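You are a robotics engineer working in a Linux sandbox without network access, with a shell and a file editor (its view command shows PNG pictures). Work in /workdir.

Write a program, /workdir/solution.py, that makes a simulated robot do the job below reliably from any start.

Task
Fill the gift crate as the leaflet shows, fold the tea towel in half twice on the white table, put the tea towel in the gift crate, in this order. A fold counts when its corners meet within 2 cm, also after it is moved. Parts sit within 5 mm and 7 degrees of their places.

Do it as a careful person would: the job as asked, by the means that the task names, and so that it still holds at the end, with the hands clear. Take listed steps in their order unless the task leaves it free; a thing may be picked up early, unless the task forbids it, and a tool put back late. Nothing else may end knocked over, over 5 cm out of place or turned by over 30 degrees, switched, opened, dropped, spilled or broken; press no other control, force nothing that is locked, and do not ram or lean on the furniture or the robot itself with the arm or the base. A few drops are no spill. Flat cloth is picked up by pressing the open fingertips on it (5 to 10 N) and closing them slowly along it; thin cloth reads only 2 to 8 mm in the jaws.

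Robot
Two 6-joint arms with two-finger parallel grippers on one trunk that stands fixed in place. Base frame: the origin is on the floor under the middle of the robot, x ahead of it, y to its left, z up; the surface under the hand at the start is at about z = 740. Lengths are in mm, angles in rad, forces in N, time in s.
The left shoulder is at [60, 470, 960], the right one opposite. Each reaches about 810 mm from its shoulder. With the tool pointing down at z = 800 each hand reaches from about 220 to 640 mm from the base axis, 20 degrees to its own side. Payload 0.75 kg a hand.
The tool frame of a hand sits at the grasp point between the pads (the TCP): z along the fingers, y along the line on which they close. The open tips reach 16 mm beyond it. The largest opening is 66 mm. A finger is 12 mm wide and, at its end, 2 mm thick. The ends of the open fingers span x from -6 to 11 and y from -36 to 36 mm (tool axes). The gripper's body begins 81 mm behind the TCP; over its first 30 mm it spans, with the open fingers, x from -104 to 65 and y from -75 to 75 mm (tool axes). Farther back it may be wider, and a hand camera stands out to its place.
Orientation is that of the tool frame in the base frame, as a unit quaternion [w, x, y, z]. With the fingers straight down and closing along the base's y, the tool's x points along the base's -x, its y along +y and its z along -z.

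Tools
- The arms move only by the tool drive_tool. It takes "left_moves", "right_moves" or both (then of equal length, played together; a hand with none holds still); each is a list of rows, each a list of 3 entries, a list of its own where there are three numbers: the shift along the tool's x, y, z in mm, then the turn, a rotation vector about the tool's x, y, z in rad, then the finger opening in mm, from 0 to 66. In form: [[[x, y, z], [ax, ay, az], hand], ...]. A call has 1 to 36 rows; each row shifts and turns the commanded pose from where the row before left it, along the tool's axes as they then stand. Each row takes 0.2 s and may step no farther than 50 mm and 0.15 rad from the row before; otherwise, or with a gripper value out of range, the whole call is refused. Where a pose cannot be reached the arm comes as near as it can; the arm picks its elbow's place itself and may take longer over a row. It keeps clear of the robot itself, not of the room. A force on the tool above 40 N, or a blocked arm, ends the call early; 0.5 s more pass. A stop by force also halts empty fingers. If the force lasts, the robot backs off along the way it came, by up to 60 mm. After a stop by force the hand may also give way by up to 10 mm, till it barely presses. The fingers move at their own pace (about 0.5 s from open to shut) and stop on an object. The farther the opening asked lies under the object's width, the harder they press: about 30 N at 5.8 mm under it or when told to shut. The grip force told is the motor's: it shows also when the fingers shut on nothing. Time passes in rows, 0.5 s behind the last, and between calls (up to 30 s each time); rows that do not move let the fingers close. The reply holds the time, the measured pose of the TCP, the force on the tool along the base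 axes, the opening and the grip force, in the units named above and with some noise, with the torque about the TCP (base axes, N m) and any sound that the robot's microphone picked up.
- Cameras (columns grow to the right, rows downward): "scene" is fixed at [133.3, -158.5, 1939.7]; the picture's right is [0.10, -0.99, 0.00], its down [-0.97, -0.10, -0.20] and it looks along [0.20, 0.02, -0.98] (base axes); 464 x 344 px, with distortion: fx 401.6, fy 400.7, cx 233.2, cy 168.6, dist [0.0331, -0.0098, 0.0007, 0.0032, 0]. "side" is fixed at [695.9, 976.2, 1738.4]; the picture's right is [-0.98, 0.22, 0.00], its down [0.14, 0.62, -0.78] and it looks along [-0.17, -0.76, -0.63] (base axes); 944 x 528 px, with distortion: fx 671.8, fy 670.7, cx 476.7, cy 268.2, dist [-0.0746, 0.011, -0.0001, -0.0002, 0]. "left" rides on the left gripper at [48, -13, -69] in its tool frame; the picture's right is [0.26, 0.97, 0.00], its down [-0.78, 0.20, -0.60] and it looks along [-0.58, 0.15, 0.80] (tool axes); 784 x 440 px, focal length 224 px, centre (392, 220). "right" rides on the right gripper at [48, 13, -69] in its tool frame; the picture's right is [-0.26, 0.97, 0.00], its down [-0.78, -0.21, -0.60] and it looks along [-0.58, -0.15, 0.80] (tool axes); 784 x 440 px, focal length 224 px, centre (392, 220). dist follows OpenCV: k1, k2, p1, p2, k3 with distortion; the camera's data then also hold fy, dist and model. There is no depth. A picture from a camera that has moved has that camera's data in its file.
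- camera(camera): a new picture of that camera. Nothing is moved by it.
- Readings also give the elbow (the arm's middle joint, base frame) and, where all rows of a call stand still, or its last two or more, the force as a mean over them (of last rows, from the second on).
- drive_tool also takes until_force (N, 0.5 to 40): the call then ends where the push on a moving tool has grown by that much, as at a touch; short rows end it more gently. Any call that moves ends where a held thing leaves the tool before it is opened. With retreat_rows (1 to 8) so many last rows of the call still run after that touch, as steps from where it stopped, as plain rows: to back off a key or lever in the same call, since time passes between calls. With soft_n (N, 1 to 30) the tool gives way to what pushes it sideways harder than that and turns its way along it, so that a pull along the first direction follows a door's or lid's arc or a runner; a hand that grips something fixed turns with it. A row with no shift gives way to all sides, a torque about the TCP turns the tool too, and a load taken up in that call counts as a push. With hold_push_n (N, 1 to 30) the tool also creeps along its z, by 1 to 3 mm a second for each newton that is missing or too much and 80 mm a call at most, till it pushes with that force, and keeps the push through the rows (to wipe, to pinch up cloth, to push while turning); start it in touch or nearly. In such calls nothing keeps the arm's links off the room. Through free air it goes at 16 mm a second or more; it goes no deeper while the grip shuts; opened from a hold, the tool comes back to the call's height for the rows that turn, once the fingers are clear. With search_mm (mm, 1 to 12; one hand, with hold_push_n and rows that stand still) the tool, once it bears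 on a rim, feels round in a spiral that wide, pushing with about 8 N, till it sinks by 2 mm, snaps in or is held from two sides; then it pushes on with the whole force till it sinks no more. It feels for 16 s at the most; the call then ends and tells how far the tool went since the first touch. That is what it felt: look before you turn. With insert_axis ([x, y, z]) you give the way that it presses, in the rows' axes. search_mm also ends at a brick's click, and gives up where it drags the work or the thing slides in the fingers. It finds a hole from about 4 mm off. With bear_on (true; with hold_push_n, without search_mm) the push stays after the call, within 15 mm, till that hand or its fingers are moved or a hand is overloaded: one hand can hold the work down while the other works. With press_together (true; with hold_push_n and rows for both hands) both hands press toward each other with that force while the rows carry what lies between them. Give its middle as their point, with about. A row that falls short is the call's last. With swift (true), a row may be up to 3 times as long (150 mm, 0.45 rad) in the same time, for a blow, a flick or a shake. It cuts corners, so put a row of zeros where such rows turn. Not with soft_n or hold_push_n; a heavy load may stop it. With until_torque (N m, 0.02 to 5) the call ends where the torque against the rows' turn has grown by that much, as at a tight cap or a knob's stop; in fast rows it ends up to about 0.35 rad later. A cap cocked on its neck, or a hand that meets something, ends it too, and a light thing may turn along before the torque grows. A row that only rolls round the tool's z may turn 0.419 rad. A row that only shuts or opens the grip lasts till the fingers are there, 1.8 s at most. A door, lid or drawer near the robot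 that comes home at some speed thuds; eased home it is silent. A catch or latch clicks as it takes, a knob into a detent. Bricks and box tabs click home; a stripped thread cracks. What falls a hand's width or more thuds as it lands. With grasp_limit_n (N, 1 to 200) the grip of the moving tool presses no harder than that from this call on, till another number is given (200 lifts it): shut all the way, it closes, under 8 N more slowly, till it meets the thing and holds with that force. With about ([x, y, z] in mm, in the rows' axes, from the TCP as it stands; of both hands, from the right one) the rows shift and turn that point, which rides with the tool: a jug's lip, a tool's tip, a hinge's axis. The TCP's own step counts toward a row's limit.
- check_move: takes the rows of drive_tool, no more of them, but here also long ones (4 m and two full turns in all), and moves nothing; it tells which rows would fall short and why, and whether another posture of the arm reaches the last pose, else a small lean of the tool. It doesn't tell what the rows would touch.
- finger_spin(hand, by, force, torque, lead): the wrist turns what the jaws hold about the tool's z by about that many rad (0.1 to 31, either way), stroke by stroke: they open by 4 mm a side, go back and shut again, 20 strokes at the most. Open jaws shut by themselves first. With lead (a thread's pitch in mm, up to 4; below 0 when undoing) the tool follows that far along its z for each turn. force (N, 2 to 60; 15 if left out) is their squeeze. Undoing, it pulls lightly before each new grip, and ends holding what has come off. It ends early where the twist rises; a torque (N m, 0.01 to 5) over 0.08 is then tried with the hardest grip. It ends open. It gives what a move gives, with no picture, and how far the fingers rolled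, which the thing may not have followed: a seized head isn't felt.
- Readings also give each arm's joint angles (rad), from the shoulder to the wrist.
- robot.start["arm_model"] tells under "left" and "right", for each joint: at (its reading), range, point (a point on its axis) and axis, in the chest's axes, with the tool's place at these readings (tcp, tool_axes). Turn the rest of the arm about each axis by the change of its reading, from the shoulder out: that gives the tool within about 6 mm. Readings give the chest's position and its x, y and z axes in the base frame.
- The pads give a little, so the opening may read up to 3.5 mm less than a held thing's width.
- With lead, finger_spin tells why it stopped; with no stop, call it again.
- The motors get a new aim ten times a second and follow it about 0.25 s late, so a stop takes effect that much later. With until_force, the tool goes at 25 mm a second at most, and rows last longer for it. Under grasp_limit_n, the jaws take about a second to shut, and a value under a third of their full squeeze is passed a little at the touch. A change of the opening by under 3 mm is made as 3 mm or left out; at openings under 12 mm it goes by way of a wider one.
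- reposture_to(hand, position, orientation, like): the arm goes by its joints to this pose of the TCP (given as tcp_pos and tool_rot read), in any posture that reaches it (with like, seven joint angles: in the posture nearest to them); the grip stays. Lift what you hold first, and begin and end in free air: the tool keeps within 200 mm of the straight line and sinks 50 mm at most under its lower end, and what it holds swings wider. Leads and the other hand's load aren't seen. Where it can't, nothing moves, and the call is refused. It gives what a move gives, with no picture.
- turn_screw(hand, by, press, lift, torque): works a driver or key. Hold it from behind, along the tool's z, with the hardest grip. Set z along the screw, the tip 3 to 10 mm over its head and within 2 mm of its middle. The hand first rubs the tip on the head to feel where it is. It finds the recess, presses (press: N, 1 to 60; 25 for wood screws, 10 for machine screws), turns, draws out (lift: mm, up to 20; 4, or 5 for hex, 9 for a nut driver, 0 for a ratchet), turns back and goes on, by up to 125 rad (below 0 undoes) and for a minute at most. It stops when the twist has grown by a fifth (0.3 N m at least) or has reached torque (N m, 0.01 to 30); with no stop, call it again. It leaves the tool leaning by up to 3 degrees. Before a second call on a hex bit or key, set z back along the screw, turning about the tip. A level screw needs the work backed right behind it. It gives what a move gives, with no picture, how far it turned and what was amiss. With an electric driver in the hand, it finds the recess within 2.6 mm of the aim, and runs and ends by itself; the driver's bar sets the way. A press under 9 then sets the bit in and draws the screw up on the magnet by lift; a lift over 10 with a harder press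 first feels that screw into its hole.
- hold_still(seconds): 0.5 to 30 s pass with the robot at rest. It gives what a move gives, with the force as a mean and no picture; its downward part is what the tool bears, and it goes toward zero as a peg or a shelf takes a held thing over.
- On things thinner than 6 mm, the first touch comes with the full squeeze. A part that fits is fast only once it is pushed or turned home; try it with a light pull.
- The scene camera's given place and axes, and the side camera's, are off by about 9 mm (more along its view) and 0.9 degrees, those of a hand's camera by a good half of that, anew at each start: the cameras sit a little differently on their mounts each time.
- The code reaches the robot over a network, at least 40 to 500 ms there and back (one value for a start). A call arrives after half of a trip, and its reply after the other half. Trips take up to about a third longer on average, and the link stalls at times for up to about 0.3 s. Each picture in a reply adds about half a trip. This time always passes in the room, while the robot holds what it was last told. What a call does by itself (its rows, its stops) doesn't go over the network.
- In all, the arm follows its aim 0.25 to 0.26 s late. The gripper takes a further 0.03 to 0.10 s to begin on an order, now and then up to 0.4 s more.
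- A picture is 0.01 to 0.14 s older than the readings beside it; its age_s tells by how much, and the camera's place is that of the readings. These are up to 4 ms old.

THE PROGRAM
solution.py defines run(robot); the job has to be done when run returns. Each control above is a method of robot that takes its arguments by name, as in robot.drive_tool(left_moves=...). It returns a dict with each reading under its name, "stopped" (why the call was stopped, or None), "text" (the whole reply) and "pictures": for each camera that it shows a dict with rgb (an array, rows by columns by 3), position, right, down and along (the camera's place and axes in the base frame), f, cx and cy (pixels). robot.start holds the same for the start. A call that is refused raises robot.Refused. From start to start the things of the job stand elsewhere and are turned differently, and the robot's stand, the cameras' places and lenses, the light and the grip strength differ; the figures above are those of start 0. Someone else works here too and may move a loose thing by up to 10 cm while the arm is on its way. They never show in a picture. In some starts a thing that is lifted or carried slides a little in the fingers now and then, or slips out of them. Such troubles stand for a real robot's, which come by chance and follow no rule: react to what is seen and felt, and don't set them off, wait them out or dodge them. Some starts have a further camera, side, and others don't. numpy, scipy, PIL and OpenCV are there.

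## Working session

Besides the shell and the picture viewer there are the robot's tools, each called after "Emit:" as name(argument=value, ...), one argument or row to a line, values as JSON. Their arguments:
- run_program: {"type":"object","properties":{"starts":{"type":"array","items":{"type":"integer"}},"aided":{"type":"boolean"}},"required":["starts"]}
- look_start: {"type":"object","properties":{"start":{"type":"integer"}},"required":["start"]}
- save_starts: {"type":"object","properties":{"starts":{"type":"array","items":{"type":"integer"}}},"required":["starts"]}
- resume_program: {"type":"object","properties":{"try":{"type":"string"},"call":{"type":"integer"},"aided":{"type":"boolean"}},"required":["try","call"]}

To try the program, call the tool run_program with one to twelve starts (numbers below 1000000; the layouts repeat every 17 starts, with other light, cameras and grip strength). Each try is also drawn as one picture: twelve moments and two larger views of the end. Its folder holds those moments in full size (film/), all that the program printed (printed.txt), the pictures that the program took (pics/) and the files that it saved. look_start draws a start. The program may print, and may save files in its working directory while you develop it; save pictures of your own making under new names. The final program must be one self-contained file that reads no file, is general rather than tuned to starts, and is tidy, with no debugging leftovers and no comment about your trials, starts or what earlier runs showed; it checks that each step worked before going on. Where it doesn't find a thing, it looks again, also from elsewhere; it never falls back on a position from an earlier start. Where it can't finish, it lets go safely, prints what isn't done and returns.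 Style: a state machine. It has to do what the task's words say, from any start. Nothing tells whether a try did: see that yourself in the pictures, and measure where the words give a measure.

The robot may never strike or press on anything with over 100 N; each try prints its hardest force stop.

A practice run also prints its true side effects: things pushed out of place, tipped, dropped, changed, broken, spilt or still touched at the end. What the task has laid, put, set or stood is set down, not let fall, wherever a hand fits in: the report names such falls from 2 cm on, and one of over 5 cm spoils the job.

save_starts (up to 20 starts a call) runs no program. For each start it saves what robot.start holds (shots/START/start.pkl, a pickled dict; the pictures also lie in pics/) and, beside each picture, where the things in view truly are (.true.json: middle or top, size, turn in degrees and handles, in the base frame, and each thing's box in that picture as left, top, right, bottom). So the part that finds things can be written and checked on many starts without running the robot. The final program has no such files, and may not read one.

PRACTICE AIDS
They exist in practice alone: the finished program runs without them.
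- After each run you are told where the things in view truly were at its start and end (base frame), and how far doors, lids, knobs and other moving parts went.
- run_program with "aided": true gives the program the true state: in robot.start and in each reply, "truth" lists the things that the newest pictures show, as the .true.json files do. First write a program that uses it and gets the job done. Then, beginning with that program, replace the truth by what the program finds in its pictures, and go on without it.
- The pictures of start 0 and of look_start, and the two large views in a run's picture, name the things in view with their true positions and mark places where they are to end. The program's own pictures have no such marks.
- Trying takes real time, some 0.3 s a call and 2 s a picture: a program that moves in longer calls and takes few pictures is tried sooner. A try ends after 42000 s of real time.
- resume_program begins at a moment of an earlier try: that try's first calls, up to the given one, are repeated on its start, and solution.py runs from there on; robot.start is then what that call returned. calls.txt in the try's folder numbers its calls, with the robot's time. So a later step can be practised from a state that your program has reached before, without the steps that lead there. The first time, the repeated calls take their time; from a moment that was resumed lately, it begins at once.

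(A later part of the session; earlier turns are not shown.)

```bash
cd /workdir && cat src/i_towel.py
```

```text
# --------------------------------------------------------------------------
# The tea towel. It is lifted by its corners so that its own weight straightens it.
# --------------------------------------------------------------------------

TOWEL_WIDTH, TOWEL_LENGTH = 300.0, 420.0
DIAGONAL = math.hypot(TOWEL_WIDTH, TOWEL_LENGTH)
NIP = vec(8, 0, 16.5)  # where the fingertips hold cloth, in the tool frame
AJAR = 36.0  # the usual opening before a pinch
CLOTH = 1.1  # the least opening that cloth gives

Corner = collections.namedtuple("Corner", "tip inward blunt", defaults=[0.0])
# The fingers meet at `point`. One of them may stand there from the start, while the other begins
# in the direction `away` from it, and `drop` lower: on the bare table, to push several layers up.
Pinch = collections.namedtuple("Pinch", "point yaws opening away drop thickest", defaults=[vec(0, 0, 0), 0.0, OPEN])
# Pinches of the left and the right hand, given along the two edges of a corner.
FLAT_PINCHES = Pinch(vec(21, 45, 0), [0], AJAR, -EY), Pinch(vec(45, 21, 0), [math.pi / 2], AJAR, -EX)
DOUBLE_PINCHES = Pinch(vec(28, 40, 0), [0], 52, -EY, 1.6, 5.5), Pinch(vec(40, 30, 0), [math.pi / 2], 52, -EX, 1.6, 6.5)
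FOURFOLD_BITE = 48.0


def tips(arm):
    return apply(arm.pose, NIP)


def tips_at(point, R):
    return pose(point - R @ NIP, R)


def opened(T, pinch, opening):
    """The pose of a hand at an opening, if its fingers meet at T."""
    away, point = np.sign(T[:3, 1] @ pinch.away) * T[:3, 1], apply(T, NIP)
    roll = rot(pinch.drop / max(opening, 18) * np.cross(UP, away))
    return tips_at(point + roll @ away * max(opening, 4) / 2, roll @ T[:3, :3])


def slanted(T, away):
    """The pose from which a corner that dangles from the fingers comes down on T pointing `away`."""
    return tips_at(apply(T, NIP) + 7 * away + 8 * UP, rot(0.5 * np.cross(away, UP)) @ T[:3, :3])


def push(arm, T, force, slide):
    """How far beyond T to send a soft arm, so that it presses straight down while it slides.

    It is softer the farther it reaches, and digs in when it slides outward.
    """
    back = at_height(arm.shoulder - T[:3, 3], 0)
    depth = force * (norm(back) / 480) ** 2 * (1 + 0.5 * unit(back) @ slide / max(norm(slide), 1))
    return max(depth, 3) * (0.57 * unit(back) - UP)


def mirrored(pinch):
    """The same pinch of a corner that lies the other side up."""
    return pinch._replace(point=pinch.point[[1, 0, 2]], yaws=np.subtract(math.pi / 2, pinch.yaws), away=pinch.away[[1, 0, 2]])


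def at_corner(corner, pinch):
    yaw = heading(corner.inward) - math.pi / 4
    return pinch._replace(point=apply(level(corner.tip, yaw), pinch.point), yaws=np.add(pinch.yaws, yaw),
                          away=rot(yaw * UP) @ pinch.away)


def crossing(lines):
    """The point nearest to some lines, each given by two points, and how far the farthest passes from it."""
    across = [np.eye(3) - np.outer(unit(b - a), unit(b - a)) for a, b in lines]
    point = np.linalg.lstsq(sum(across), sum(M @ a for M, (a, _) in zip(across, lines)), rcond=None)[0]
    return point, max(norm(M @ (point - a)) for M, (a, _) in zip(across, lines))


def corner_of(points, outward):
    """The corner of a patch that lies farthest in a direction: the tightest right angle around it."""
    tip = points[(points @ outward).argmax()]
    close = points[np.linalg.norm(points - tip, axis=1) < 60] - tip
    wedges = []
    for angle in heading(-close.mean(0)) + np.linspace(-0.5, 0.5, 41):
        normals = np.array([toward(angle - math.pi / 4), toward(angle + math.pi / 4)])
        apex = (close @ normals.T).max(0) @ normals
        wedges.append((norm(apex) + 5 * norm(toward(angle) + unit(close.mean(0))), apex, -toward(angle)))
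    _, apex, inward = cheapest(wedges)
    return Corner(at_height(tip + apex * min(1, 6 / (norm(apex) + 1e-6)), TABLE), inward, norm(apex))


def squared(left, right):
    """The two corners of an edge, each pointing as that edge demands."""
    along = unit(left.tip - right.tip)
    across = np.cross(along, UP) * np.sign(left.inward[0] + right.inward[0])
    return [corner._replace(inward=unit(across - side * along)) for corner, side in ((left, 1), (right, -1))]


def edge(middle, width, facing=1):
    """The left and right corner of an edge that faces the robot, or with `facing` -1 away from it."""
    return [Corner(middle + side * width / 2 * EY, unit((facing, -side, 0))) for side in (1, -1)]


def lie_flat(corners):
    """Whether the corners of a short edge are sharp and as far apart as they should be."""
    return abs(norm(corners[0].tip - corners[1].tip) - TOWEL_WIDTH) < 22 and max(corner.blunt for corner in corners) < 19


def glide(paths, goals, step):
    """Extend paths in step with each other: the fingertips go straight while the wrists turn evenly."""
    rows = math.ceil(max(norm(gap(path.end, goals[path.arm]) * (1, 1, 1, 150, 150, 150)) for path in paths) / step + 0.01)
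    return [path.glide(goals[path.arm], NIP, rows) for path in paths]


class Hands:
    """The two hands as they deal with cloth."""

    def __init__(self, bench):
        self.bench = bench
        self.left, self.right = bench.arms
        self.yaws = {}  # for each hand that holds the towel, how it is turned

    def obstacles(self):
        return [(ROOM, pose(-20 * UP)), (STAND, pose())] + self.bench.things()

    def hold_poses(self, arm, point, yaw, before, steady=None):
        """(cost, pose) for the ways to hold the fingertips at a point, if need be with a `steady` lean."""
        way = heading(point - arm.shoulder)
        for lean, to, turn in itertools.product(np.arange(0, 1.45, 0.12), (way, way - 0.5, way + 0.5, yaw), (0, -0.4, 0.4)):
            T = tips_at(point, downward(yaw + turn, lean, to))
            tilt = abs(lean - 0.35) if steady is None else 8 * norm(T[:3, 2] - downward(yaw, steady)[:, 2])
            yield arm.strain(T) + tilt + 5 * abs(turn) + 2 * norm(gap(before, T)[3:]), T

    def pinch_poses(self, arm, pinch):
        """(cost, pose) for the ways to have the fingertips meet on the table, best at one of the pinch's yaws."""
        layers = max(pinch.drop, 0)
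        for yaw, turn, lean in itertools.product(pinch.yaws, np.arange(-3, 4) * 0.2, np.arange(-0.36, 1, 0.12)):
            T = tips_at(pinch.point + (2 + layers / 2 + max(3 * lean, -9 * lean)) * UP, downward(yaw + turn, lean))
            above = shifted(opened(T, pinch, pinch.opening), 50 * UP)
            yield arm.strain(T) + arm.strain(above) / 3 + abs(lean - 0.4) + (layers + 3 * (lean < 0.1)) * abs(lean - 0.12) + 8 * turn ** 2, T

    def choose(self, offers, before=None, opening=AJAR):
        """One pose from each arm's offers: the cheapest that keep clear of the room and of the other hand.

        The hands also keep clear of each other on their way from the poses `before`.
        """
        shape = hand(opening)
        obstacles = self.obstacles() + [(shape, shifted(arm.pose, -sink * UP))
                                        for arm in self.bench.arms if arm not in offers for sink in (0, 30, 60)]
        ranked = [sorted((option for option in offer if option[0] < math.inf), key=lambda option: option[0])
                  for offer in offers.values()]
        clear = [itertools.islice((option for option in options if clearance(shape, option[1], obstacles, 13) > 12), 40)
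                 for options in ranked]

        def apart(poses, share=0.0):
            first, *others = [nudged(T, share * gap(T, earlier)) for T, earlier in zip(poses, before or poses)]
            return clearance(shape, first, [(shape, T) for T in others])
        for choice in sorted(itertools.product(*clear), key=lambda choice: sum(cost for cost, _ in choice)):
            poses = [T for _, T in choice]
            if apart(poses) > 24 and min(apart(poses, 0.35), apart(poses, 0.65)) > 12:
                return dict(zip(offers, poses))
        raise Trouble("the hands cannot get there")

    def play(self, *paths):
        """Cloth that shifts in the fingers may stop a call, so go on for as long as they still feel it."""
        for _ in range(8):
            stopped = self.bench.run(*paths)
            if any(arm.width < CLOTH for arm in self.yaws):
                raise Trouble("it has left the fingers")
            if not stopped:
                return
            if "left the tool" not in stopped:
                break
        raise Trouble(stopped)

    def draw(self, *stops, step=28.0, rest=0, steady=None):
        """Take the hands that hold the towel through stops, each a point for every such hand, the left first."""
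        paths = [Path(arm) for arm in self.bench.arms if arm in self.yaws]
        for points in stops:
            begins = [apply(path.end, NIP) for path in paths]
            turns = [wrap(self.yaws[path.arm] + path.arm.outward * 0.7) - wrap(tool_yaw(path.end) + path.arm.outward * 0.7)
                     for path in paths]
            legs = math.ceil(max(*map(norm, np.subtract(points, begins) / 150), *map(abs, turns)) + 0.01)
            for left in np.linspace(1, 0, legs + 1)[1:]:
                offers = {path.arm: self.hold_poses(path.arm, point + left * (begin - point),
                                                    self.yaws[path.arm] - left * turn, path.end, steady)
                          for path, point, begin, turn in zip(paths, points, begins, turns)}
                glide(paths, self.choose(offers, [path.end for path in paths]), step)
        self.play(*(path.wait(rest) for path in paths))
        dbg('  drew', [path.arm.width for path in paths], *[tips(path.arm).round() for path in paths], '|', *own())  # DEV

    def aim(self, pinches):
        """For each arm, the pose at which its fingers meet in a pinch."""
        goals = self.choose({arm: self.pinch_poses(arm, pinch) for arm, pinch in pinches.items()})
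        dbg('  aim', *[(arm.side, apply(T, NIP).round(), round(tool_yaw(T) / DEG), round(math.acos(-T[2, 2]) / DEG)) for arm, T in goals.items()])  # DEV
        return goals

    def hover(self, poses, height=20.0, step=16.0):
        self.play(*glide([Path(arm) for arm in poses], {arm: shifted(T, height * UP) for arm, T in poses.items()}, step))

    def pressing(self, steps, force, approaches=None):
        """Come close to the cloth. Gives paths that press the fingertips on it and go through (pose, opening) steps."""
        self.hover({arm: stops[0][0] for arm, stops in steps.items()} | (approaches or {}))
        self.bench.settle(*steps, tries=1)
        paths = []
        for arm, stops in steps.items():
            poses = [T for T, _ in stops]
            pushes = [push(arm, T, force, slide) for T, slide in zip(poses, np.gradient([apply(T, NIP) for T in poses], axis=0))]
            paths.append(Path(arm).line(poses[0], 5).by(pushes[0], 5))
            for i, (T, opening) in enumerate(stops[1:], 1):
                paths[-1].open(opening).add(shifted(T, pushes[i] - i / len(stops) * UP))
        return paths

    def pinch(self, pinches, force=9.0, lift=30 * UP):
        """Pinch the cloth up. The hands that catch it are noted in `yaws`."""
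        goals = self.aim(pinches)
        steps = {arm: [(opened(goals[arm], pinch, opening), opening) for opening in (*np.arange(pinch.opening, 13, -4), 0)]
                 for arm, pinch in pinches.items()}
        for arm, ((T, opening), *_) in reversed(steps.items()):
            self.bench.go(arm, shifted(T, 55 * UP), opening)
        paths = self.pressing(steps, force)
        with contextlib.suppress(Trouble):  # thick cloth may push back too hard
            self.play(*paths)
        dbg('  pressed', *[(arm.width, arm.grasp, (tips(arm) - apply(T, NIP)).round(), round(arm.force[2])) for arm, T in goals.items()], *own())  # DEV
        # Fingers that the table has held back shut fully only on a new order.
        self.play(*(Path(arm).open(0).line(T, 10).open(4).wait(1).open(0).wait(1) for arm, T in goals.items()))
        for roll in (0.3, -0.3, 0.45):  # a crease that stands across the jaws props them open until it is tipped over
            propped = {arm: T for arm, T in goals.items() if arm.width > pinches[arm].thickest}
            if propped: [self.bench.look(arm) for arm in propped]; dbg('  propped', roll, [arm.width for arm in goals])  # DEV
            self.play(*(Path(arm).open(arm.width + 10).wait(1).line(tips_at(apply(T, NIP) + UP, T[:3, :3] @ rot(roll * EX)), 20)
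                        .open(0).wait(1).line(T, 20) for arm, T in propped.items()))
        self.play(*(Path(arm).by(lift, 10) for arm in goals))
        self.yaws.update({arm: tool_yaw(T) for arm, T in goals.items() if arm.width > CLOTH})
        [self.bench.look(arm) for arm in goals]; dbg('  lifted', [arm.width for arm in goals], *own())  # DEV

    def unpinch(self, pinches, dangling=False):
        """Set the cloth down and open the fingers: the inner one holds it, the outer one brushes the pinch flat."""
        goals = {arm: shifted(T, UP) for arm, T in self.aim(pinches).items()}
        approaches = {arm: slanted(T, pinches[arm].away) for arm, T in goals.items() if dangling}
        paths = self.pressing({arm: [(opened(goals[arm], pinch._replace(drop=-1), opening), opening)
                                     for opening in (0, *np.arange(14, pinch.opening + 4, 5))]
                               for arm, pinch in pinches.items()}, 3.0,
                              {arm: T for arm, T in approaches.items() if arm.strain(shifted(T, 20 * UP)) < math.inf})
        self.yaws = {}
        self.play(*paths)
        [self.bench.look(arm) for arm in goals]; dbg('  opened', *[g6(gap(arm.goal, arm.pose)) for arm in goals], *own(), gaps())  # DEV
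        self.play(*(Path(arm).by(24 * UP, 8).by(-50 * arm.goal[:3, 2], 25) for arm in goals))
        [self.bench.look(arm) for arm in goals]  # DEV

    def release(self, *arms):
        self.yaws = {arm: yaw for arm, yaw in self.yaws.items() if arm not in arms}
        away = {arm: unit(UP - 2 * arm.goal[:3, 2]) for arm in arms}
        self.play(*(Path(arm).open(AJAR).wait(1).by(24 * away[arm], 8).by(45 * away[arm], 25) for arm in arms))

    def pat(self, walks):
        """Chase the slack out of the cloth: each hand presses its shut fingertips on some points in turn."""
        paths = []
        for arm, points in walks.items():
            poses = [tips_at(point + 4 * UP, arm.goal[:3, :3]) for point in points]
            paths.append(Path(arm).open(0).wait(2).line(pose(at_height(poses[0][:3, 3], arm.goal[2, 3]), arm.goal[:3, :3]), rows=4))
            paths[-1].line(shifted(poses[0], 10 * UP), rows=4)
            for T in poses:
                paths[-1].add(shifted(T, 10 * UP)).add(shifted(T, push(arm, T, 4, 0 * UP))).wait(1).add(shifted(T, 12 * UP))
        self.play(*(path.by(45 * UP, 15) for path in paths))
        [self.bench.look(arm) for arm in walks]; dbg('  patted', *[arm.width for arm in walks], *own(), stack())  # DEV

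    def shove(self, places, spots):
< truncated lines 260-471 >
.../ hanging)) - 0.14)
        self.let_down(y, hanging)
        self.draw(self.abreast(20, y, height), self.abreast(far, y, height), step=22)
        for _ in range(3):
            view = self.bench.look()
            lack = self.site[0] - np.percentile(self.patch(view)[:, 0], 0.2)
            dbg('  laid', far, height, lack)  # DEV
            if lack < 20 or height > hanging - 70:
                break
            height += min(lack, 45)
            self.draw(self.abreast(far, y, height), step=15)
        return view

    def find_end(self, view):
        """Find the corners of the end that trails over the table. Tells whether they lie flat."""
        x = np.percentile(self.patch(view)[:, 0], 3)
        seen = [self.corner_in(view, corner) for corner in edge(vec(x, *self.site[1:]), TOWEL_WIDTH)]
        (left, left_clear), (right, right_clear) = seen
        if left_clear and not right_clear:
            right = Corner(left.tip + TOWEL_WIDTH * toward(heading(left.inward) - math.pi / 4), EX)
        elif right_clear and not left_clear:
            left = Corner(right.tip + TOWEL_WIDTH * toward(heading(right.inward) + math.pi / 4), EX)
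        self.corners = squared(left, right)
        return lie_flat(self.corners)

    def take_edge(self):
        """Held along its diagonal, the towel trails its other two corners over the table. Pinch the right one."""
        y = self.span / 2 - 130
        points = self.patch(self.lay(y, TOWEL_WIDTH * TOWEL_LENGTH / DIAGONAL))
        inward = unit((1, 0.4, 0))
        peak = Corner(points[(points @ inward).argmin()], inward)
        self.draw([vec(tips(self.left)[0], self.site[1] + 175, TABLE + 45), tips(self.right)])
        self.release(self.left)
        for extra in (0, 6, 12):
            peak = self.find_corner(self.left, Corner(peak.tip, inward), 60)
            yaws = heading(peak.inward) + vec(-135, -45, 45, 135) * DEG
            self.pinch({self.left: Pinch(peak.tip + (33 + extra) * peak.inward, yaws, 34 + extra)})
            if self.left in self.yaws:
                break
        else:
            raise Trouble("the fingers do not catch it")
        self.yaws = {self.left: max(-1.6, self.yaws[self.left] - 0.8), self.right: 0.9}
        self.draw([at_height(tips(arm), TABLE + 200) for arm in self.bench.arms], self.abreast(100, 0, TOWEL_LENGTH - 10, 205))
        self.span = self.stretch(TOWEL_WIDTH - 30) - 10
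        return State.SPREAD if self.span > TOWEL_WIDTH - 85 else self.hang_again()

    def hang_again(self):
        """The towel is twisted or held by a long edge: let it hang from the left hand's corner alone."""
        self.hangs += 1
        if self.hangs > 3:
            raise Trouble("it does not lie flat")
        self.draw(self.abreast(80, 0, TOWEL_LENGTH - 20), step=35)
        self.swaps, self.flips, self.pinches = 0, 0, {}
        return self.pass_to(self.left, 80, 0, 330)

    def pass_to(self, keeper, x, y, height):
        """Raise the hand that keeps the towel, and let the other one go."""
        other, slope = self.bench.other(keeper), self.span / 2.2 * unit((0, 1, keeper.outward))
        self.draw([self.site + (x, y, height) + side * slope for side in (1, -1)], step=35)
        self.release(other)
        self.bench.withdraw(other, vec(0, 120 * other.outward, 40), 40)
        return State.TAKE_DIAGONAL

    def spread(self):
        """Lay the towel's lower end down. Unless all four corners are fit for the fold, take it by that end next."""
        if self.find_end(self.lay(0, TOWEL_LENGTH - 45)) and self.pinches:
            return State.FIRST_FOLD
        left, right = (corner.tip for corner in self.corners)
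        self.flips += 1
        if self.flips > 3 or abs(norm(left - right) - TOWEL_WIDTH + 30) > 70 or (left + right)[0] / 2 > self.site[0] + 120:
            return self.hang_again()
        far = self.farthest(240, 0)
        self.draw(self.abreast(far, 0, 70), self.abreast(far - 35, 0, 22))
        self.release(*self.bench.arms)
        return State.TAKE_END

    def take_corners(self, corners, pinches):
        """Pinch the two corners of an edge, with a wider bite where that fails, and note how they are held."""
        for extra in (0, 3, 6):
            todo = {}
            for arm, corner, pinch in zip(self.bench.arms, corners, pinches):
                if arm not in self.yaws:
                    self.pinches[arm] = pinch._replace(point=pinch.point + extra * (vec(1, 1, 0) - pinch.away), opening=pinch.opening + extra)
                    todo[arm] = at_corner(self.find_corner(arm, corner, 60) if extra else corner, self.pinches[arm])
            self.pinch(todo)
            for arm in todo.keys() & self.yaws.keys():
                self.pinches[arm] = self.pinches[arm]._replace(yaws=self.pinches[arm].yaws + (self.yaws[arm] - todo[arm].yaws))
            if len(self.yaws) == 2:
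                self.span = norm(tips(self.left) - tips(self.right))
                return
        raise Trouble("the fingers do not catch it")

    def meeting(self, corners, short=0.0):
        """The pinches that put the held corners on these, or `short` of them."""
        shift = short * unit(corners[0].inward + corners[1].inward)
        return {arm: at_corner(corner._replace(tip=corner.tip + shift), self.pinches[arm])
                for arm, corner in zip(self.bench.arms, corners)}

    def take_end(self):
        corners = squared(*map(self.find_corner, self.bench.arms, self.corners))
        self.take_corners(corners, FLAT_PINCHES)
        if not lie_flat(corners):
            self.pinches = {}
        self.draw(self.abreast(90, 0, 250), self.abreast(80, 0, TOWEL_LENGTH), step=32)
        return State.SPREAD

    def follow_corners(self):
        """Look with both hands at the corners that lie under them. Gives how far the left one has moved."""
        before = self.corners
        seen = [self.corner_in(self.bench.look(arm), corner, 22) for arm, corner in zip(self.bench.arms, before)]
        self.corners = squared(*(close if clear else rough for (close, clear), rough in zip(seen, before)))
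        return self.corners[0].tip - before[0].tip

    def check_fold(self, size):
        bench = self.bench
        bench.park()
        sides = sorted(cv2.minAreaRect(self.patch(bench.look())[:, :2].astype(np.float32))[1])
        dbg('FOLDED', np.round(sides), *own(), stack()); portrait(self, size[0] < 200)  # DEV
        if abs(np.subtract(sides, size) - 5).max() > 28:
            raise Trouble("the fold is not even")

    def over(self, short, height):
        """Where the hands are on their way to the corners that lie."""
        return [pinch.point + height * UP for pinch in self.meeting(self.corners, short).values()]

    def first_fold(self):
        behind = (tips(self.left) - self.over(0, 0)[0])[0]
        self.draw(self.over(min(behind, 165), 125), self.over(60, 55), step=18)
        self.hover(self.aim(self.meeting(self.corners, 18)), 32)
        self.follow_corners()
        # The cloth gathers between the hands. Some of that is of use on the right, where the second fold evens it out.
        left, right = self.corners
        pinches = self.meeting([left._replace(tip=left.tip + 9 * unit(left.tip - right.tip)), right], -2)
        self.unpinch(pinches, dangling=True)
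        dbg('F1 unpinched', stack())  # DEV
        self.pat({arm: [pinch.point + along * pinch.away for along in (5, 15, 25, 35)] for arm, pinch in pinches.items()})
        self.check_fold((TOWEL_LENGTH / 2, TOWEL_WIDTH))
        return State.TURN_TOWEL

    def placed(self, depth):
        """The pose of the towel's middle, with x pointing from its corners to the last fold."""
        left, right = self.corners
        ahead = unit(left.inward + right.inward)
        return level((left.tip + right.tip + depth * ahead) / 2, heading(ahead))

    def find_edge(self, middle, width, facing):
        return squared(*(self.find_corner(arm, corner, 70) for arm, corner in zip(self.bench.arms, edge(middle, width, facing))))

    def turn_towel(self):
        """Give the folded towel a quarter turn on the table, and take it by its near end."""
        pivot, middle = self.site + 130 * EX, vec(max(self.site[0] - 5, 278) + TOWEL_WIDTH / 2, *self.site[1:])
        places = [self.placed(TOWEL_LENGTH / 2), level(pivot, -0.4), level(pivot, -1.1)]
        for _ in range(3):
            self.shove([*places, level(middle, -1.63)], [vec(-70, 90, 4), vec(70, -90, 4)])
            self.corners = self.find_edge(middle - TOWEL_WIDTH / 2 * EX, TOWEL_LENGTH / 2, 1)
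            places = [self.placed(TOWEL_WIDTH) @ level((0, 0, 0), -math.pi / 2)]
            if min(corner.tip[0] for corner in self.corners) > 255 and abs(heading(places[0][:3, 1])) < 0.25:
                break
        self.take_corners(self.corners, DOUBLE_PINCHES)
        return State.SECOND_FOLD

    def far_corners(self):
        view = self.bench.look()
        middle = vec(np.percentile(self.patch(view)[:, 0], 99), (tips(self.left) + tips(self.right))[1] / 2, TABLE)
        return squared(*(self.corner_in(view, corner, 50)[0] for corner in edge(middle, TOWEL_LENGTH / 2, -1)))

    def second_fold(self):
        """Draw the towel nearer, which shows how much of it the fingers have taken in, and fold it away from the robot."""
        self.draw(self.over(-30, 30), step=12, steady=0.4)
        dbg('F2 low', [round(norm((c.tip - tips(a))[:2])) for a, c in zip(self.bench.arms, self.far_corners())], stack())  # DEV
        self.draw(self.over(-75, 110), step=14, steady=0.4)
        self.corners = self.far_corners()
        for arm, corner in zip(self.bench.arms, self.corners):
            pinch = mirrored(self.pinches[arm])
            bite = np.clip(252 - norm((corner.tip - tips(arm))[:2]), 22, 55)
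            self.pinches[arm] = pinch._replace(point=pinch.point - (bite + pinch.point @ pinch.away) * pinch.away)
            dbg('F2 bite', bite)  # DEV
        self.draw(self.over(110, 105), self.over(48, 58), step=14, steady=0.4)
        self.hover(self.aim(self.meeting(self.corners, 18)), 32)
        self.follow_corners()
        for _ in range(3):  # the lower half may slide ahead as the upper one comes down
            pinches = self.meeting(self.corners, -4)
            goals, ahead = self.aim(pinches), pinches[self.left].away
            self.hover(goals, 32)
            self.hover(goals, 6, 8)
            self.bench.settle(*goals, tries=1)
            slid = self.follow_corners() @ ahead
            dbg('F2 set', slid, *own(), stack())  # DEV
            if slid < 5:
                break
            self.hover(goals, 45)
        else:
            self.hover(goals, 6, 8)
        self.unroll(ahead)
        self.check_fold((TOWEL_WIDTH / 2, TOWEL_LENGTH / 2))
        return State.TAKE_FOLDED

    def unroll(self, ahead):
        """Let go of an edge that is rolled up in the fingers, push the roll over, and pat it flat."""
        arms, self.yaws = self.bench.arms, {}
        self.play(*(Path(arm).open(30).by(13 * ahead, 7).by(24 * ahead + 14 * UP, 9).by(55 * UP, 20) for arm in arms))
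        self.bench.look(self.left); dbg('F2 opened', stack())  # DEV
        for inward, walk in ((25, range(-75, -20, 10)), (12, range(-40, 0, 12))):
            self.pat({arm: [corner.tip + along * ahead + inward * corner.inward for along in walk] for arm, corner in zip(arms, self.corners)})

    def entry(self):
        """The way into the crate, and the towel's length along it if it is to fit."""
        crate = self.bench.crate
        turn = max(QUARTERS, key=lambda turn: -(crate @ turn)[1, 0])
        return (crate @ turn)[:3, 0], (TOWEL_LENGTH if abs(turn[0, 0]) > 0.5 else TOWEL_WIDTH) / 2

    def take_folded(self):
        """Take all four layers at the middle of the folded edge that is to go first."""
        bench, arm = self.bench, self.right
        bench.follow_crate()
        place, (_, length) = self.placed(TOWEL_WIDTH / 2), self.entry()
        self.leading, skew = (place[:3, 1], 0.3) if length > TOWEL_WIDTH / 2 else (place[:3, 0], 0)
        brink = place[:3, 3] + length / 2 * self.leading
        points = bench.towel_points(bench.peek(arm, brink, 200, lean=0.2), near(pose(brink), 60), 1.0, TABLE + 5) - brink
        beyond = points[abs(points @ np.cross(UP, self.leading)) < 25] @ self.leading
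        if len(beyond) < 300 or beyond.max() > 45:
            raise Trouble("it is not where it was")
        brink += np.percentile(beyond, 99) * self.leading
        dbg('  brink', brink.round(), np.percentile(beyond, 99))  # DEV
        away = rot(skew * UP) @ self.leading
        self.pinch({arm: Pinch(brink - FOURFOLD_BITE * self.leading, [heading(away) + math.pi / 2], 64, away, 3.0)})
        if not self.yaws:
            raise Trouble("the fingers do not catch it")
        return State.STOW

    def stow(self):
        """Tow the towel over the table and the crate's rim, so that its layers stay on each other."""
        bench, arm = self.bench, self.right
        way, length = self.entry()
        over_jars = way @ bench.crate[:3, 1] < -0.5
        middle = apply(bench.crate, (14 * over_jars, (Crate.SLOT - 3 - Crate.INNER) / 2, 0))
        height, bar = (Crate.RIM + 23 * over_jars + length / 6) * UP, 0.65 * (length - FOURFOLD_BITE)
        skew, lean = self.yaws[arm] - heading(self.leading), math.acos(-arm.goal[2, 2])

        # The towel follows the hand like a trailer, whose axle is to come in line before the crate.
        ends = [at_height(tips(arm), TABLE) - bar * self.leading, middle - 180 * way]
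        axle = CubicHermiteSpline([0, 1], ends, norm(ends[1] - ends[0]) * np.array([self.leading, way]))
        for share in (0.15, 0.4, 0.7, 1):
            ahead = unit(axle(share, 1))
            self.yaws[arm] = heading(ahead) + skew
            self.draw([axle(share) + bar * ahead + min(1, 0.6 + share) * height], step=14, steady=lean)
            bench.look(arm); dbg('TOW', stack())  # DEV
        end = middle + (length / 2 - FOURFOLD_BITE + 6) * way
        self.draw([end - 14 * way + height], step=12, steady=lean)
        bench.look(arm); dbg('IN', *apply(inv(bench.crate), own()).round(), stack())  # DEV
        self.unpinch({arm: Pinch(end + (Crate.FLOOR + 4) * UP, [self.yaws[arm]], 40, way)})
        dbg('STOWED', *apply(inv(bench.crate), own()).round(), stack()); portrait(self, True, True)  # DEV
        return State.INSPECT

    def rescue_towel(self):
        """Put down what the hands still hold, and begin anew."""
        self.yaws = {arm: yaw for arm, yaw in self.yaws.items() if arm.width > CLOTH}
        for arm in self.bench.arms:
            if arm not in self.yaws:
                self.release(arm)
                self.bench.move(self.bench.aside(arm))
        if self.yaws:
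            apart = 140 if len(self.yaws) > 1 else 1
            self.draw(*(self.abreast(x, -30, z, apart)[:len(self.yaws)] for x, z in ((170, 400), (150, 250), (40, 45))))
            self.release(*self.yaws)
        return State.LIFT_TOWEL
```

```bash
cd /workdir && sed -n 258,475p src/i_towel.py
```

```text
    def shove(self, places, spots):
        """Slide the flat towel through some places, with each hand's fingertips pressed on a spot of it."""
        track = places[:1]
        for place in places[1:]:
            begin, way = track[-1], gap(track[-1], place)
            rows = math.ceil(norm(way * (1, 1, 1, 0, 0, 130)) / 11)
            track += [nudged(begin, way * (i + 1) / rows) for i in range(rows)]

        def touching(arm, place, spot, yaw):
            point = apply(place, spot)
            reach = at_height(point - arm.shoulder, 0)
            lean = (0.12 + 0.75 * ramp(norm(reach), 470, 730)) * unit(reach) - 0.3 * ramp(point[0], 310, 240) * EX
            return tips_at(point, downward(heading(place[:3, 0]) + yaw, norm(lean), heading(lean)))

        def tours(arm, spot):
            for yaw in np.arange(16) * math.pi / 8:
                poses = [touching(arm, place, spot, yaw) for place in track]
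                strain = max(map(arm.strain, poses))
                if strain < math.inf and all(clearance(hand(0), T, self.obstacles()) > 14 for T in poses):
                    yield strain, poses
        for (_, left), (_, right) in sorted(itertools.product(*map(tours, self.bench.arms, spots)),
                                            key=lambda pair: pair[0][0] + pair[1][0]):
            if all(clearance(hand(0), A, [(hand(0), B)]) > 24 for A, B in zip(left, right)):
                break
        else:
            raise Trouble("the hands cannot get there")
        steps = {self.left: [(T, 0) for T in left], self.right: [(T, 0) for T in right]}
        dbg('  shove', *[max(arm.strain(T) for T, _ in steps[arm]) for arm in steps], min(clearance(hand(0), A, [(hand(0), B)], 60) for (A, _), (B, _) in zip(*steps.values())))  # DEV
        for arm, stops in steps.items():
            self.bench.go(arm, shifted(stops[0][0], 55 * UP), 0)
        self.play(*(path.line(steps[path.arm][-1][0], 10).by(50 * UP, 12) for path in self.pressing(steps, 4.0)))
        dbg('SHOVED', *own(), stack())  # DEV

    def stretch(self, most):
        """Move the hands apart until the cloth holds them back, or are `most` apart. Gives the length between them."""
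        def apart(poses):
            return apply(poses[0], NIP) - apply(poses[1], NIP)
        lags = []
        while True:
            told = apart([arm.goal for arm in self.bench.arms])
            span = norm(apart([arm.pose for arm in self.bench.arms]))
            lags.append(norm(told) - span)
            if norm(told) > most - 5 or lags[-1] > min(lags) + 10:
                dbg('  stretch', span, np.round(lags), self.left.force, self.right.force, *own())  # DEV
                return span
            more = min(22, most - norm(told)) / 2
            self.play(*(Path(arm).by(arm.outward * more * unit(told)) for arm in self.bench.arms))

    def facing(self, arm, point, distance, aside, lean):
        """A pose with the fingertips some way before a point in the air, about `aside` from the arm's own way."""
        offers = []
        for turn, more in itertools.product((0, -0.2, 0.2, -0.4, 0.4), (0, -0.15, 0.15, -0.3, 0.3)):
            way = heading(point - arm.shoulder) - arm.outward * aside + turn
            T = tips_at(point - distance * toward(way), downward(way, lean + more))
            offers.append((arm.strain(T) + 5 * abs(turn) + 5 * abs(more), T))
        return self.choose({arm: offers})[arm]

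    def lowest_in(self, arm, guess):
        """The eye of a hand's camera, and the point beside a guess in whose line the towel's lowest corner hangs, or None."""
        view = self.bench.look(arm)
        rows, columns = np.nonzero(self.bench.towel_pixels(view))
        points = view.on_plane(np.c_[columns, rows], guess, at_height(guess - view.eye, 0))
        points = points[np.linalg.norm((points - guess)[:, :2], axis=1) < 150]
        if len(points) < 100:
            return None
        return view.eye, points[np.linalg.norm(points - points[points[:, 2].argmin()], axis=1) < 32].mean(0)

    def catch(self, holder, taker):
        """Take the lowest corner of the hanging towel, found from three sides. Tells whether that worked; None if it is too high."""
        bench, sights = self.bench, []
        point = at_height(tips(holder), TABLE + 170)
        for distance, rise, aside, lean in ((170, -20, 0, 0.8), (120, -50, -0.55, 0.8), (120, -50, 0.55, 0.8), (60, -8, 0.55, 1.2)):
            bench.go(taker, self.facing(taker, point + rise * UP, distance, aside, lean), OPEN)
            sights.append(self.lowest_in(taker, point))
            if sights[-1] is None:
                return None if len(sights) == 1 else False
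            point, miss = crossing(sights[-3:]) if len(sights) > 1 else (sights[0][1], 0)
            if norm((point - tips(holder))[:2]) > 150 or point[2] < TABLE + 60:
                return False
            if len(sights) == 1 and point[2] > TABLE + 260:
                return None
        dbg('  lowest', point.round(), miss, 'true', (min(own(), key=lambda c: c[2]) - point).round())  # DEV
        T = backed(tips_at(point, taker.goal[:3, :3]), -12)
        if miss > 15 or taker.strain(T) == math.inf:
            return False
        self.play(Path(taker).line(T, 15))
        bench.settle(taker, within=3, tries=1)
        self.play(Path(taker).open(0).wait(1))
        bench.look(taker); dbg('  caught', taker.width, *own())  # DEV
        if taker.width < CLOTH:
            self.play(Path(taker).open(OPEN).line(backed(T, 80), 30))
            return False
        self.yaws[taker] = tool_yaw(T)
        return True


class Folder(Hands):
    def __init__(self, bench):
        super().__init__(bench)
        self.site = None  # the middle of the line on which the corners are to lie, along the table's near edge
        self.swaps = self.flips = self.hangs = 0  # how often it has changed hands, changed ends and been hung up again
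        self.span = None  # the length of cloth between the hands
        self.corners = None  # the two near corners of the towel where it lies, the left first
        self.pinches = {}  # for each hand that has pinched a flat corner, how
        self.leading = None  # the way from the folded towel's middle to the edge that is held

    def abreast(self, x, y, height, apart=None):
        return [self.site + (x, y + side * (apart or self.span) / 2, height) for side in (1, -1)]

    def farthest(self, x, y):
        """How far, up to x, both hands can go beyond the site."""
        x = min(x, 580 - self.site[0])
        while max(norm((point - arm.shoulder)[:2]) for arm, point in zip(self.bench.arms, self.abreast(x, y, 0))) > 700:
            x -= 10
        return x

    def patch(self, view):
        points = self.bench.towel_points(view)
        if len(points) < 300:
            raise Trouble("the towel is not to be seen")
        return points

    def corner_in(self, view, expected, reach=110.0):
        """The corner that a view shows near an expected one, and whether all around its tip is in sight."""
        points = self.bench.towel_points(view, near(pose(expected.tip), reach + 12), 1.0)
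        if len(points) < 300:
            return expected, False
        found = corner_of(points, -expected.inward)
        around = found.tip + [6 * toward(angle) for angle in range(6)]
        clear = view.shows(around).all() and abs(found.tip - expected.tip).max() < reach
        blur = 1.3 * norm(found.tip - view.eye) / view.focal[0]
        found = found._replace(tip=found.tip + blur * found.inward)
        dbg('  corner', view.arm and view.arm.side, clear, found.tip[:2].round(), round(heading(found.inward) / DEG), round(found.blunt), 'true', (min(own(), key=lambda c: norm(c - found.tip)) - found.tip).round())  # DEV
        return found, clear

    def find_corner(self, arm, corner, reach=110.0):
        """Look closely for the corner that is expected to lie like this one."""
        seen = corner
        for distance in (200, 300, 220):
            view = self.bench.peek(arm, seen.tip, distance, lean=0.2)
            seen, clear = self.corner_in(view, Corner(seen.tip, corner.inward), reach)
            if clear:
                return seen
        raise Trouble("a corner is not to be seen")

    def choose_site(self):
        """Choose where to fold. Gives how far the crate has to go to the right for that."""
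        bench = self.bench
        x, crate = bench.edges[0] + 40, apply(bench.crate, CRATE.points)[:, 1].max()
        others = np.vstack([apply(bench.fixtures[model], model.points) for model in (HOLDER, BLOCK)])[:, :2]

        def cost(y):
            room = np.linalg.norm(others - (x + 130, y), axis=1).min()
            return abs(y) / 100 + 2 * ramp(room, 245, 195) ** 2 + 20 * ramp(room, 200, 100) + (crate > y - 215)
        y = min(range(-110, 90, 10), key=cost)
        self.site = vec(x, y, TABLE)
        dbg('site', self.site, np.linalg.norm(others - (x + 130, y), axis=1).min(), crate)  # DEV
        return crate - (y - 235) if crate > y - 215 else 0

    def lift_towel(self):
        """Take the heap by the part that sticks out most."""
        bench = self.bench
        bench.park()
        middle = self.patch(bench.look()).mean(0)
        arm = self.left if middle[1] > 0 else self.right
        self.swaps, self.flips, self.hangs, self.pinches = 0, 0, 0, {}
        for attempt in range(4):
            points = self.patch(bench.peek(arm, middle - 30 * EX, 330, lean=0.05))
            middle = points.mean(0)
            room = at_floor(bench.free_space(bench.things()), points)
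            end = points[np.argmax(np.linalg.norm(points - middle, axis=1) + 3 * np.minimum(room, 25)
                                   - 0.3 * np.linalg.norm(points - arm.shoulder, axis=1))]
            inward = unit(points[np.linalg.norm(points - end, axis=1) < 50].mean(0) - end)
            bench.heap = []
            self.pinch({arm: Pinch(at_height(end, TABLE) + (26 + 8 * attempt) * inward, range(6), 40 + 8 * attempt)}, 4 + 2 * attempt)
            if self.yaws:
                self.draw([at_height(middle, TABLE + 220)], step=35)
                return State.TAKE_DIAGONAL
        raise Trouble("the fingers do not catch it")

    def take_diagonal(self):
        """Let the towel hang from one hand and take its lowest corner with the other, until they hold a diagonal."""
        bench = self.bench
        (holder,) = self.yaws
        taker, x, y = bench.other(holder), 360 - self.site[0], 50 - self.site[1]
        height, self.swaps = DIAGONAL + 80, self.swaps + 1
        for yaw in (1, 2.3, -0.3, 1.7, 0.4, 1) * (self.swaps < 6):
            self.yaws[holder] = -holder.outward * yaw
            self.draw([self.site + (x, y, height)], step=35, rest=3)
            caught = self.catch(holder, taker)
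            if caught:
                break
            height = max(height - 130 * (caught is None), 330)
        else:
            raise Trouble("the fingers do not catch it")
        self.draw(self.abreast(x, y, 330, min(norm(tips(holder) - tips(taker)) - 25, DIAGONAL - 95)), step=35)
        self.span = self.stretch(DIAGONAL - 55) - 15
        if self.span > TOWEL_LENGTH - 30 and (taker is self.right or self.swaps > 1):
            return State.TAKE_EDGE
        return self.pass_to(taker, x, y, 280)

    def let_down(self, y, hanging):
        """Let the end of the towel down in front of the table."""
        gap_x = max(-110, 180 - self.site[0])
        for x, z, step, rest in ((0, 45, 32, 0), (gap_x, 40, 14, 4), (gap_x, -45, 20, 0)):
            left, right = self.abreast(x, y, hanging + z)
            left[0] = max(left[0], 180 + 90 * ramp(left[1], 300, 400))  # clear of its own shoulder
            self.draw([left, right], step=step, rest=rest)

    def lay(self, y, hanging):
        """Draw the towel over the table's edge, so that its end trails flat. Gives a view from above."""
        far = self.farthest(0.8 * hanging, y)
        height = hanging * (math.sqrt(0.02 + 1.35 * (1 - far / hanging)) - 0.14)
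        self.let_down(y, hanging)
        self.draw(self.abreast(20, y, height), self.abreast(far, y, height), step=22)
        for _ in range(3):
            view = self.bench.look()
```

```bash
cd /workdir && cat src/j_job.py && cat exp/full.py && cat exp/dev.py
```

```text
# --------------------------------------------------------------------------
# The state machine
# --------------------------------------------------------------------------

class Job:
    def __init__(self, robot):
        self.bench = Bench(robot)
        self.packer, self.folder = Packer(self.bench), Folder(self.bench)
        self.state = State.SURVEY
        self.mishaps = collections.Counter()
        self.crate_place = None  # where the crate belongs while it stands aside
        self.stowed = False

    def steps(self):
        """For each state, its step and the state that follows a mishap in it."""
        packer, folder = self.packer, self.folder
        return {
            State.SURVEY: (packer.survey, State.SURVEY),
            State.NEXT_PART: (packer.next_part, State.RESCUE_PART),
            State.FIND_PART: (packer.find_part, State.RESCUE_PART),
            State.PICK: (packer.pick, State.RESCUE_PART),
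            State.CARRY: (packer.carry, State.RESCUE_PART),
            State.HAND_OVER: (packer.hand_over, State.RESCUE_PART),
            State.SET_ASIDE: (packer.set_aside, State.RESCUE_PART),
            State.PLACE: (packer.place, State.RESCUE_PART),
            State.CHECK_PART: (packer.check_part, State.RESCUE_PART),
            State.RESCUE_PART: (packer.rescue_part, State.RESCUE_PART),
            State.MAKE_ROOM: (self.make_room, State.MAKE_ROOM),
            State.LIFT_TOWEL: (folder.lift_towel, State.RESCUE_TOWEL),
            State.TAKE_DIAGONAL: (folder.take_diagonal, State.RESCUE_TOWEL),
            State.TAKE_EDGE: (folder.take_edge, State.RESCUE_TOWEL),
            State.SPREAD: (folder.spread, State.RESCUE_TOWEL),
            State.TAKE_END: (folder.take_end, State.RESCUE_TOWEL),
            State.FIRST_FOLD: (folder.first_fold, State.RESCUE_TOWEL),
            State.TURN_TOWEL: (folder.turn_towel, State.RESCUE_TOWEL),
            State.SECOND_FOLD: (folder.second_fold, State.RESCUE_TOWEL),
            State.TAKE_FOLDED: (folder.take_folded, State.RESCUE_TOWEL),
            State.STOW: (folder.stow, State.RESCUE_TOWEL),
            State.RESCUE_TOWEL: (folder.rescue_towel, State.RESCUE_TOWEL),
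            State.INSPECT: (self.inspect, State.RESCUE_TOWEL),
            State.RETURN_CRATE: (self.return_crate, State.RETURN_CRATE),
        }

    def make_room(self):
        """Slide the crate aside if the towel needs its place."""
        bench = self.bench
        bench.follow_crate()
        shift, place = self.folder.choose_site(), bench.crate[:3, 3]
        if shift:
            self.crate_place = place if self.crate_place is None else self.crate_place
            self.packer.slide_crate(place - shift * EY)
        return State.LIFT_TOWEL

    def return_crate(self):
        if self.crate_place is not None:
            self.packer.slide_crate(self.crate_place)
        self.crate_place = None
        self.bench.park()
        return State.DONE

    def inspect(self):
        """See that the towel lies within the crate."""
        bench = self.bench
        bench.park()
        points = apply(inv(bench.crate), bench.towel_points(bench.look(), z=TABLE + 20))
        dbg('inspect', len(points), points.min(0), points.max(0), [seat_err(p) for p in bench.parts])  # DEV
        self.stowed = True
        return State.RETURN_CRATE

    def give_up(self, reason):
        """Set down what the hands hold, and tell what is left to do."""
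        bench, packer = self.bench, self.packer
        for part in filter(None, map(bench.load, bench.arms)):
            with contextlib.suppress(Trouble):
                packer.put_away(part)
        with contextlib.suppress(Trouble):
            if self.folder.yaws:
                self.folder.rescue_towel()
        with contextlib.suppress(Trouble):
            self.return_crate()
        undone = [f"the {part.name} is not in its place" for part in bench.parts if not part.packed]
        undone += ["the towel is not folded and in the crate"] * (not self.stowed)
        undone += ["the crate is not back in its place"] * (self.crate_place is not None)
        print(f"Stopped, because {reason}. Not done: {'; '.join(undone)}.")

    def run(self):
        while self.state is not State.DONE:
            step, fallback = self.steps()[self.state]
            checkpoint(self)  # DEV
            try:
                self.state = step()
            except (Trouble, self.bench.robot.Refused) as trouble:
                dbg('TROUBLE', self.state.name, trouble); [self.bench.look(a) for a in (*self.bench.arms, None)]  # DEV
                self.mishaps[fallback, self.packer.part] += 1
                self.mishaps[fallback, self.packer.part] += 2 * (fallback is State.RESCUE_TOWEL)  # DEV
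                if self.mishaps[fallback, self.packer.part] > 7:
                    self.give_up(f"in step {self.state.name} {trouble}")
                    return
                self.state = fallback
        print("The crate is filled, and the folded towel lies in it.")


def run(robot):
    Job(robot).run()

import os
DROP = {137: 'divider', 140: 'spoon', 143: 'dipper', 146: 'yellow jar'}.get(int((os.getcwd().split('start') + ['0'])[1] or 0))
_take = Packer.take
def take(self, part, arm, grip, T):
    global DROP
    _take(self, part, arm, grip, T)
    if part.name == DROP:
        DROP = None; b = self.bench
        b.move(Path(arm).by(vec(-30, -70 * arm.outward, 10))); b.move(Path(arm).open(30).wait(3).open(0).wait(1)); dbg('DROPPED')
Packer.take = take
_give_up = Job.give_up
def run(robot):
    def go():
        job = Job(robot)
        def give_up(reason):
            dbg('GIVE UP', reason)
            p = job.packer.part
            if p is None or job.state is State.SURVEY: return _give_up(job, reason)
            with contextlib.suppress(Trouble):
                if p.arm: job.packer.put_away(p)
            p.arm, p.packed, job.state = None, True, State.NEXT_PART; job.run()
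        job.give_up = give_up
        job.run()
    guarded(go)

NAMES = {'red jar': 'rhubarb sauce jar', 'purple jar': 'chia jam jar', 'yellow jar': 'maple syrup jar', 'green jar': 'chutney jar', 'divider': 'crate divider', 'spoon': 'jam spoon', 'dipper': 'syrup dipper'}
def g6(g): return np.r_[g[:3], g[3:] / DEG].round(1)
def gs(g): return '%s/%d/w%d' % (apply(g.tool, TIP).round(), round(math.acos(-g.tool[2, 2]) / DEG), g.width)
def err(part, T):
    t = LOG.truth.get(NAMES.get(part.name))
    if not t: return '--'
    return np.r_[apply(T, part.model.high * UP / 2) - t['centre'], wrap(heading(T[:3, 0]) / DEG - t['yaw'], 180) * (part.turns is TWOFOLD), math.acos(min(1, T[2, 2])) / DEG, t['tilt']].round(1)
def seat_err(part):
    t, c = LOG.truth.get(NAMES.get(part.name)), LOG.truth.get('gift crate')
    if not t: return '--'
    C = level(at_height(c['centre'], 740), c['yaw'] * DEG)
    return np.r_[apply(inv(C @ part.home), t['centre']) - part.model.high * UP / 2, wrap(t['yaw'] - c['yaw'], 180), t['tilt']].round(1)
def rel_err(b, part, T):
    t, c = LOG.truth.get(NAMES.get(part.name)), LOG.truth.get('gift crate')
    if not t: return '--'
    return (apply(inv(b.crate) @ T, part.model.high * UP / 2) - apply(inv(level(at_height(c['centre'], 740), c['yaw'] * DEG)), t['centre'])).round(1)
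def own(): return np.array(LOG.truth['tea towel']['own_corners'])
def gaps(): C = own(); return [int(norm(C[i] - C[j])) for i, j in ((0, 3), (1, 2), (0, 1), (2, 3), (0, 2), (1, 3))]
def checkpoint(job):
    "save what is needed to resume"
    b = job.bench
    dbg('==', job.state.name)
    d = dict(state=job.state.name, err=[o.error for o in (b.scene, b.left, b.right)], seat=[a.seat for a in b.arms],
             arm=[(a.command, a.opening, a.aim, a.trim, a.play) for a in b.arms], crate=b.crate if CRATE in b.marks else None,
             fix=list(b.fixtures.values()), crate_place=job.crate_place, heap=b.heap[0][0].parts[0] if b.heap else None, edges=b.edges,
             parts=[dict(p.__dict__, model=None, grips=None, turns=None, arm=p.arm and p.arm.side, grip=p.grip and p.grips.index(p.grip)) for p in b.parts],
             part=job.packer.part and job.packer.part.name,
             folder={k: [tuple(c) for c in v] if k == 'corners' and v else v for k, v in job.folder.__dict__.items() if k not in ('bench', 'left', 'right', 'yaws', 'pinches') and not callable(v)}, pinches={a.side: tuple(y) for a, y in job.folder.pinches.items()}, yaws={a.side: y for a, y in job.folder.yaws.items()})
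    with contextlib.suppress(Exception): _pk.dumps(d); _cps[LOG.n] = d; _pk.dump(_cps, open('cp.pkl', 'wb'))
_cps = {}
def restore(robot, run, n):
    d = _pk.load(open('/workdir/runs/%s/cp.pkl' % run, 'rb'))[n]
    now = robot.start
    first = _pk.load(open('/workdir/shots/0/start.pkl', 'rb'))
    robot.start = first; job = Job(robot); b = job.bench; robot.start = dict(now, pictures=now.get('pictures') or {})
    b.survey = Survey()
    for o, e, s in zip((b.scene, b.left, b.right), d['err'], (SCENE_SPREAD, ARM_SPREAD, ARM_SPREAD)):
        o.error = e; b.survey.register(o, s); b.survey.add([o], lambda x, e=e, s=s: (x - e) / s * 30)
    for a, s, c in zip(b.arms, d['seat'], d['arm']):
        a.read(now if 'left_tcp_pos' in now else robot.hold_still(seconds=0.5)); a.seat = s; a.command, a.opening, a.aim, a.trim, a.play = c
    b.marks[CRATE] = m = b.survey.landmark(d['crate']); b.survey.add([m], lambda e: e / vec(.5, .5, .003))
    b.fixtures = dict(zip((HOLDER, LEAFLET, BLOCK), d['fix'] + [d['parts'][-1]['pose']])); b.heap = [] if d["heap"] is None else [(Solid(d["heap"]), pose())]; b.edges = d['edges']
    for p, q in zip(b.parts, d['parts']):
        p.__dict__.update({k: v for k, v in q.items() if k in ('pose', 'last', 'in_hand', 'packed', 'home')})
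        p.arm = q['arm'] and getattr(b, q['arm']); p.grip = None if q['grip'] is None else p.grips[min(q['grip'], len(p.grips) - 1)]
        if p.name == d['part']: job.packer.part = p
    job.folder.__dict__.update(d['folder']); job.folder.yaws = {getattr(b, k): v for k, v in d['yaws'].items()}
    job.folder.corners = [Corner(*c) for c in d['folder'].get('corners') or []]
    job.folder.pinches = {getattr(b, k): Pinch(*v) for k, v in d.get('pinches', {}).items()}
    for (k, (T, w)), p in zip(sorted(d.get('grips', {}).items()), FLAT_PINCHES):
        job.folder.pinches[getattr(b, k)] = p._replace(point=vec(1, 1, 0) * (6 + w / 2) - p.away * w / 2, opening=w)
    job.state = State[d['state']]; job.crate_place = d.get('crate_place')
    return job
def guarded(f):
    try: f()
    except Exception as e:
        import traceback; dbg(traceback.format_exc()); print(repr(e)[:200])
def auto_restore(robot):
    import glob
    now = robot.start
    for fn in sorted(glob.glob('/workdir/runs/0[2-9]*/cp.pkl')):
        try: cps = _pk.load(open(fn, 'rb'))
        except Exception: continue
        f = open(fn.replace('cp.pkl', 'log.pkl'), 'rb'); last = hit = None
        while True:
            try: n, name, kw, r, t = _pk.load(f)
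            except Exception: break
            last = r if 'left_tcp_pos' in r else last
            if n in cps and abs(last['time_s'] - now.get('time_s', last['time_s'])) < 4:
                if 'left_tcp_pos' not in now: now = robot.start = robot.hold_still(seconds=0.5)
                if all(norm(np.subtract(last[k], now[k])) < 1.2 for k in ('left_tcp_pos', 'right_tcp_pos')):
                    hit = n
        if hit is not None: dbg('restored', fn, hit); job = restore(robot, fn.split('/')[-2], hit); job.bench.look(); return job
FILM = 0
def film(f, paths):
    "play a pinch in pieces, with pictures"
    if FILM and len(paths[0].rows) > 9:
        for k in (-5, -2):
            heads = []
            for p in paths: h = copy.copy(p); h.rows, p.rows = p.rows[:k], p.rows[k:]; heads.append(h)
            f.play(*heads); [f.bench.look(p.arm) for p in paths]; dbg('   film', *[(p.arm.width, tips(p.arm).round(1), round(p.arm.force[2])) for p in paths], *own())
def side_view():
    with contextlib.suppress(Exception): LOG.camera(camera='side')
def more(*a): pass
def portrait(f, four, crate=False):
    "close pictures of the stacked corners"
    b = f.bench
    if not hasattr(LOG, 'n'): return
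    C = own(); middle = at_height(np.mean(LOG.truth['tea towel']['corners'], 0), 745)
    todo = list(zip(b.arms, f.corners))[:2 - four]
    if crate: todo = [(b.right, Corner(at_height(C.mean(0), 750), unit(at_height(middle - C.mean(0), 0))))]
    with contextlib.suppress(Trouble):
        for arm, c in todo:
            for point, h in ((middle, 270), (c.tip + 55 * c.inward, 230), (c.tip + 45 * c.inward, 165))[arm is b.right and not crate:3 - crate]:
                b.go(arm, overhead(arm, point, h), OPEN); b.look(arm); dbg('  portrait', 'crate' if crate else 'F2' if four else 'F1', arm.side, h, c.tip.round(), c.inward)
            b.move(b.aside(arm))
ORDER = [None]
def stack():
    "F1: top minus bottom corner at (left, right); later: L2, L3, L4 minus L1, and the largest gap"
    C = own()
    if len(C) < 4: return ''
    D = np.linalg.norm(C[:, None] - C[None], axis=-1)
    if ORDER[0] is None: return gaps()
    l1, l2, l3, l4 = ORDER[0]; r = lambda v: tuple(int(round(x)) for x in v)
    if D[l1, l4] > 100: return 'left %s right %s' % (r(C[l2] - C[l1]), r(C[l3] - C[l4]))
    return 'L2 %s L3 %s L4 %s max %d' % (r(C[l2] - C[l1]), r(C[l3] - C[l1]), r(C[l4] - C[l1]), D.max())
_first_fold = Folder.first_fold
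def first_fold(self):
    C = own()
    if len(C) == 4:
        o = np.argsort(C[:, 2]); low, high = sorted(o[:2], key=lambda i: -C[i, 1]), sorted(o[2:], key=lambda i: -C[i, 1])
        ORDER[0] = low[0], high[0], high[1], low[1]; dbg('F1 order', *ORDER[0])
    return _first_fold(self)
Folder.first_fold = first_fold
```

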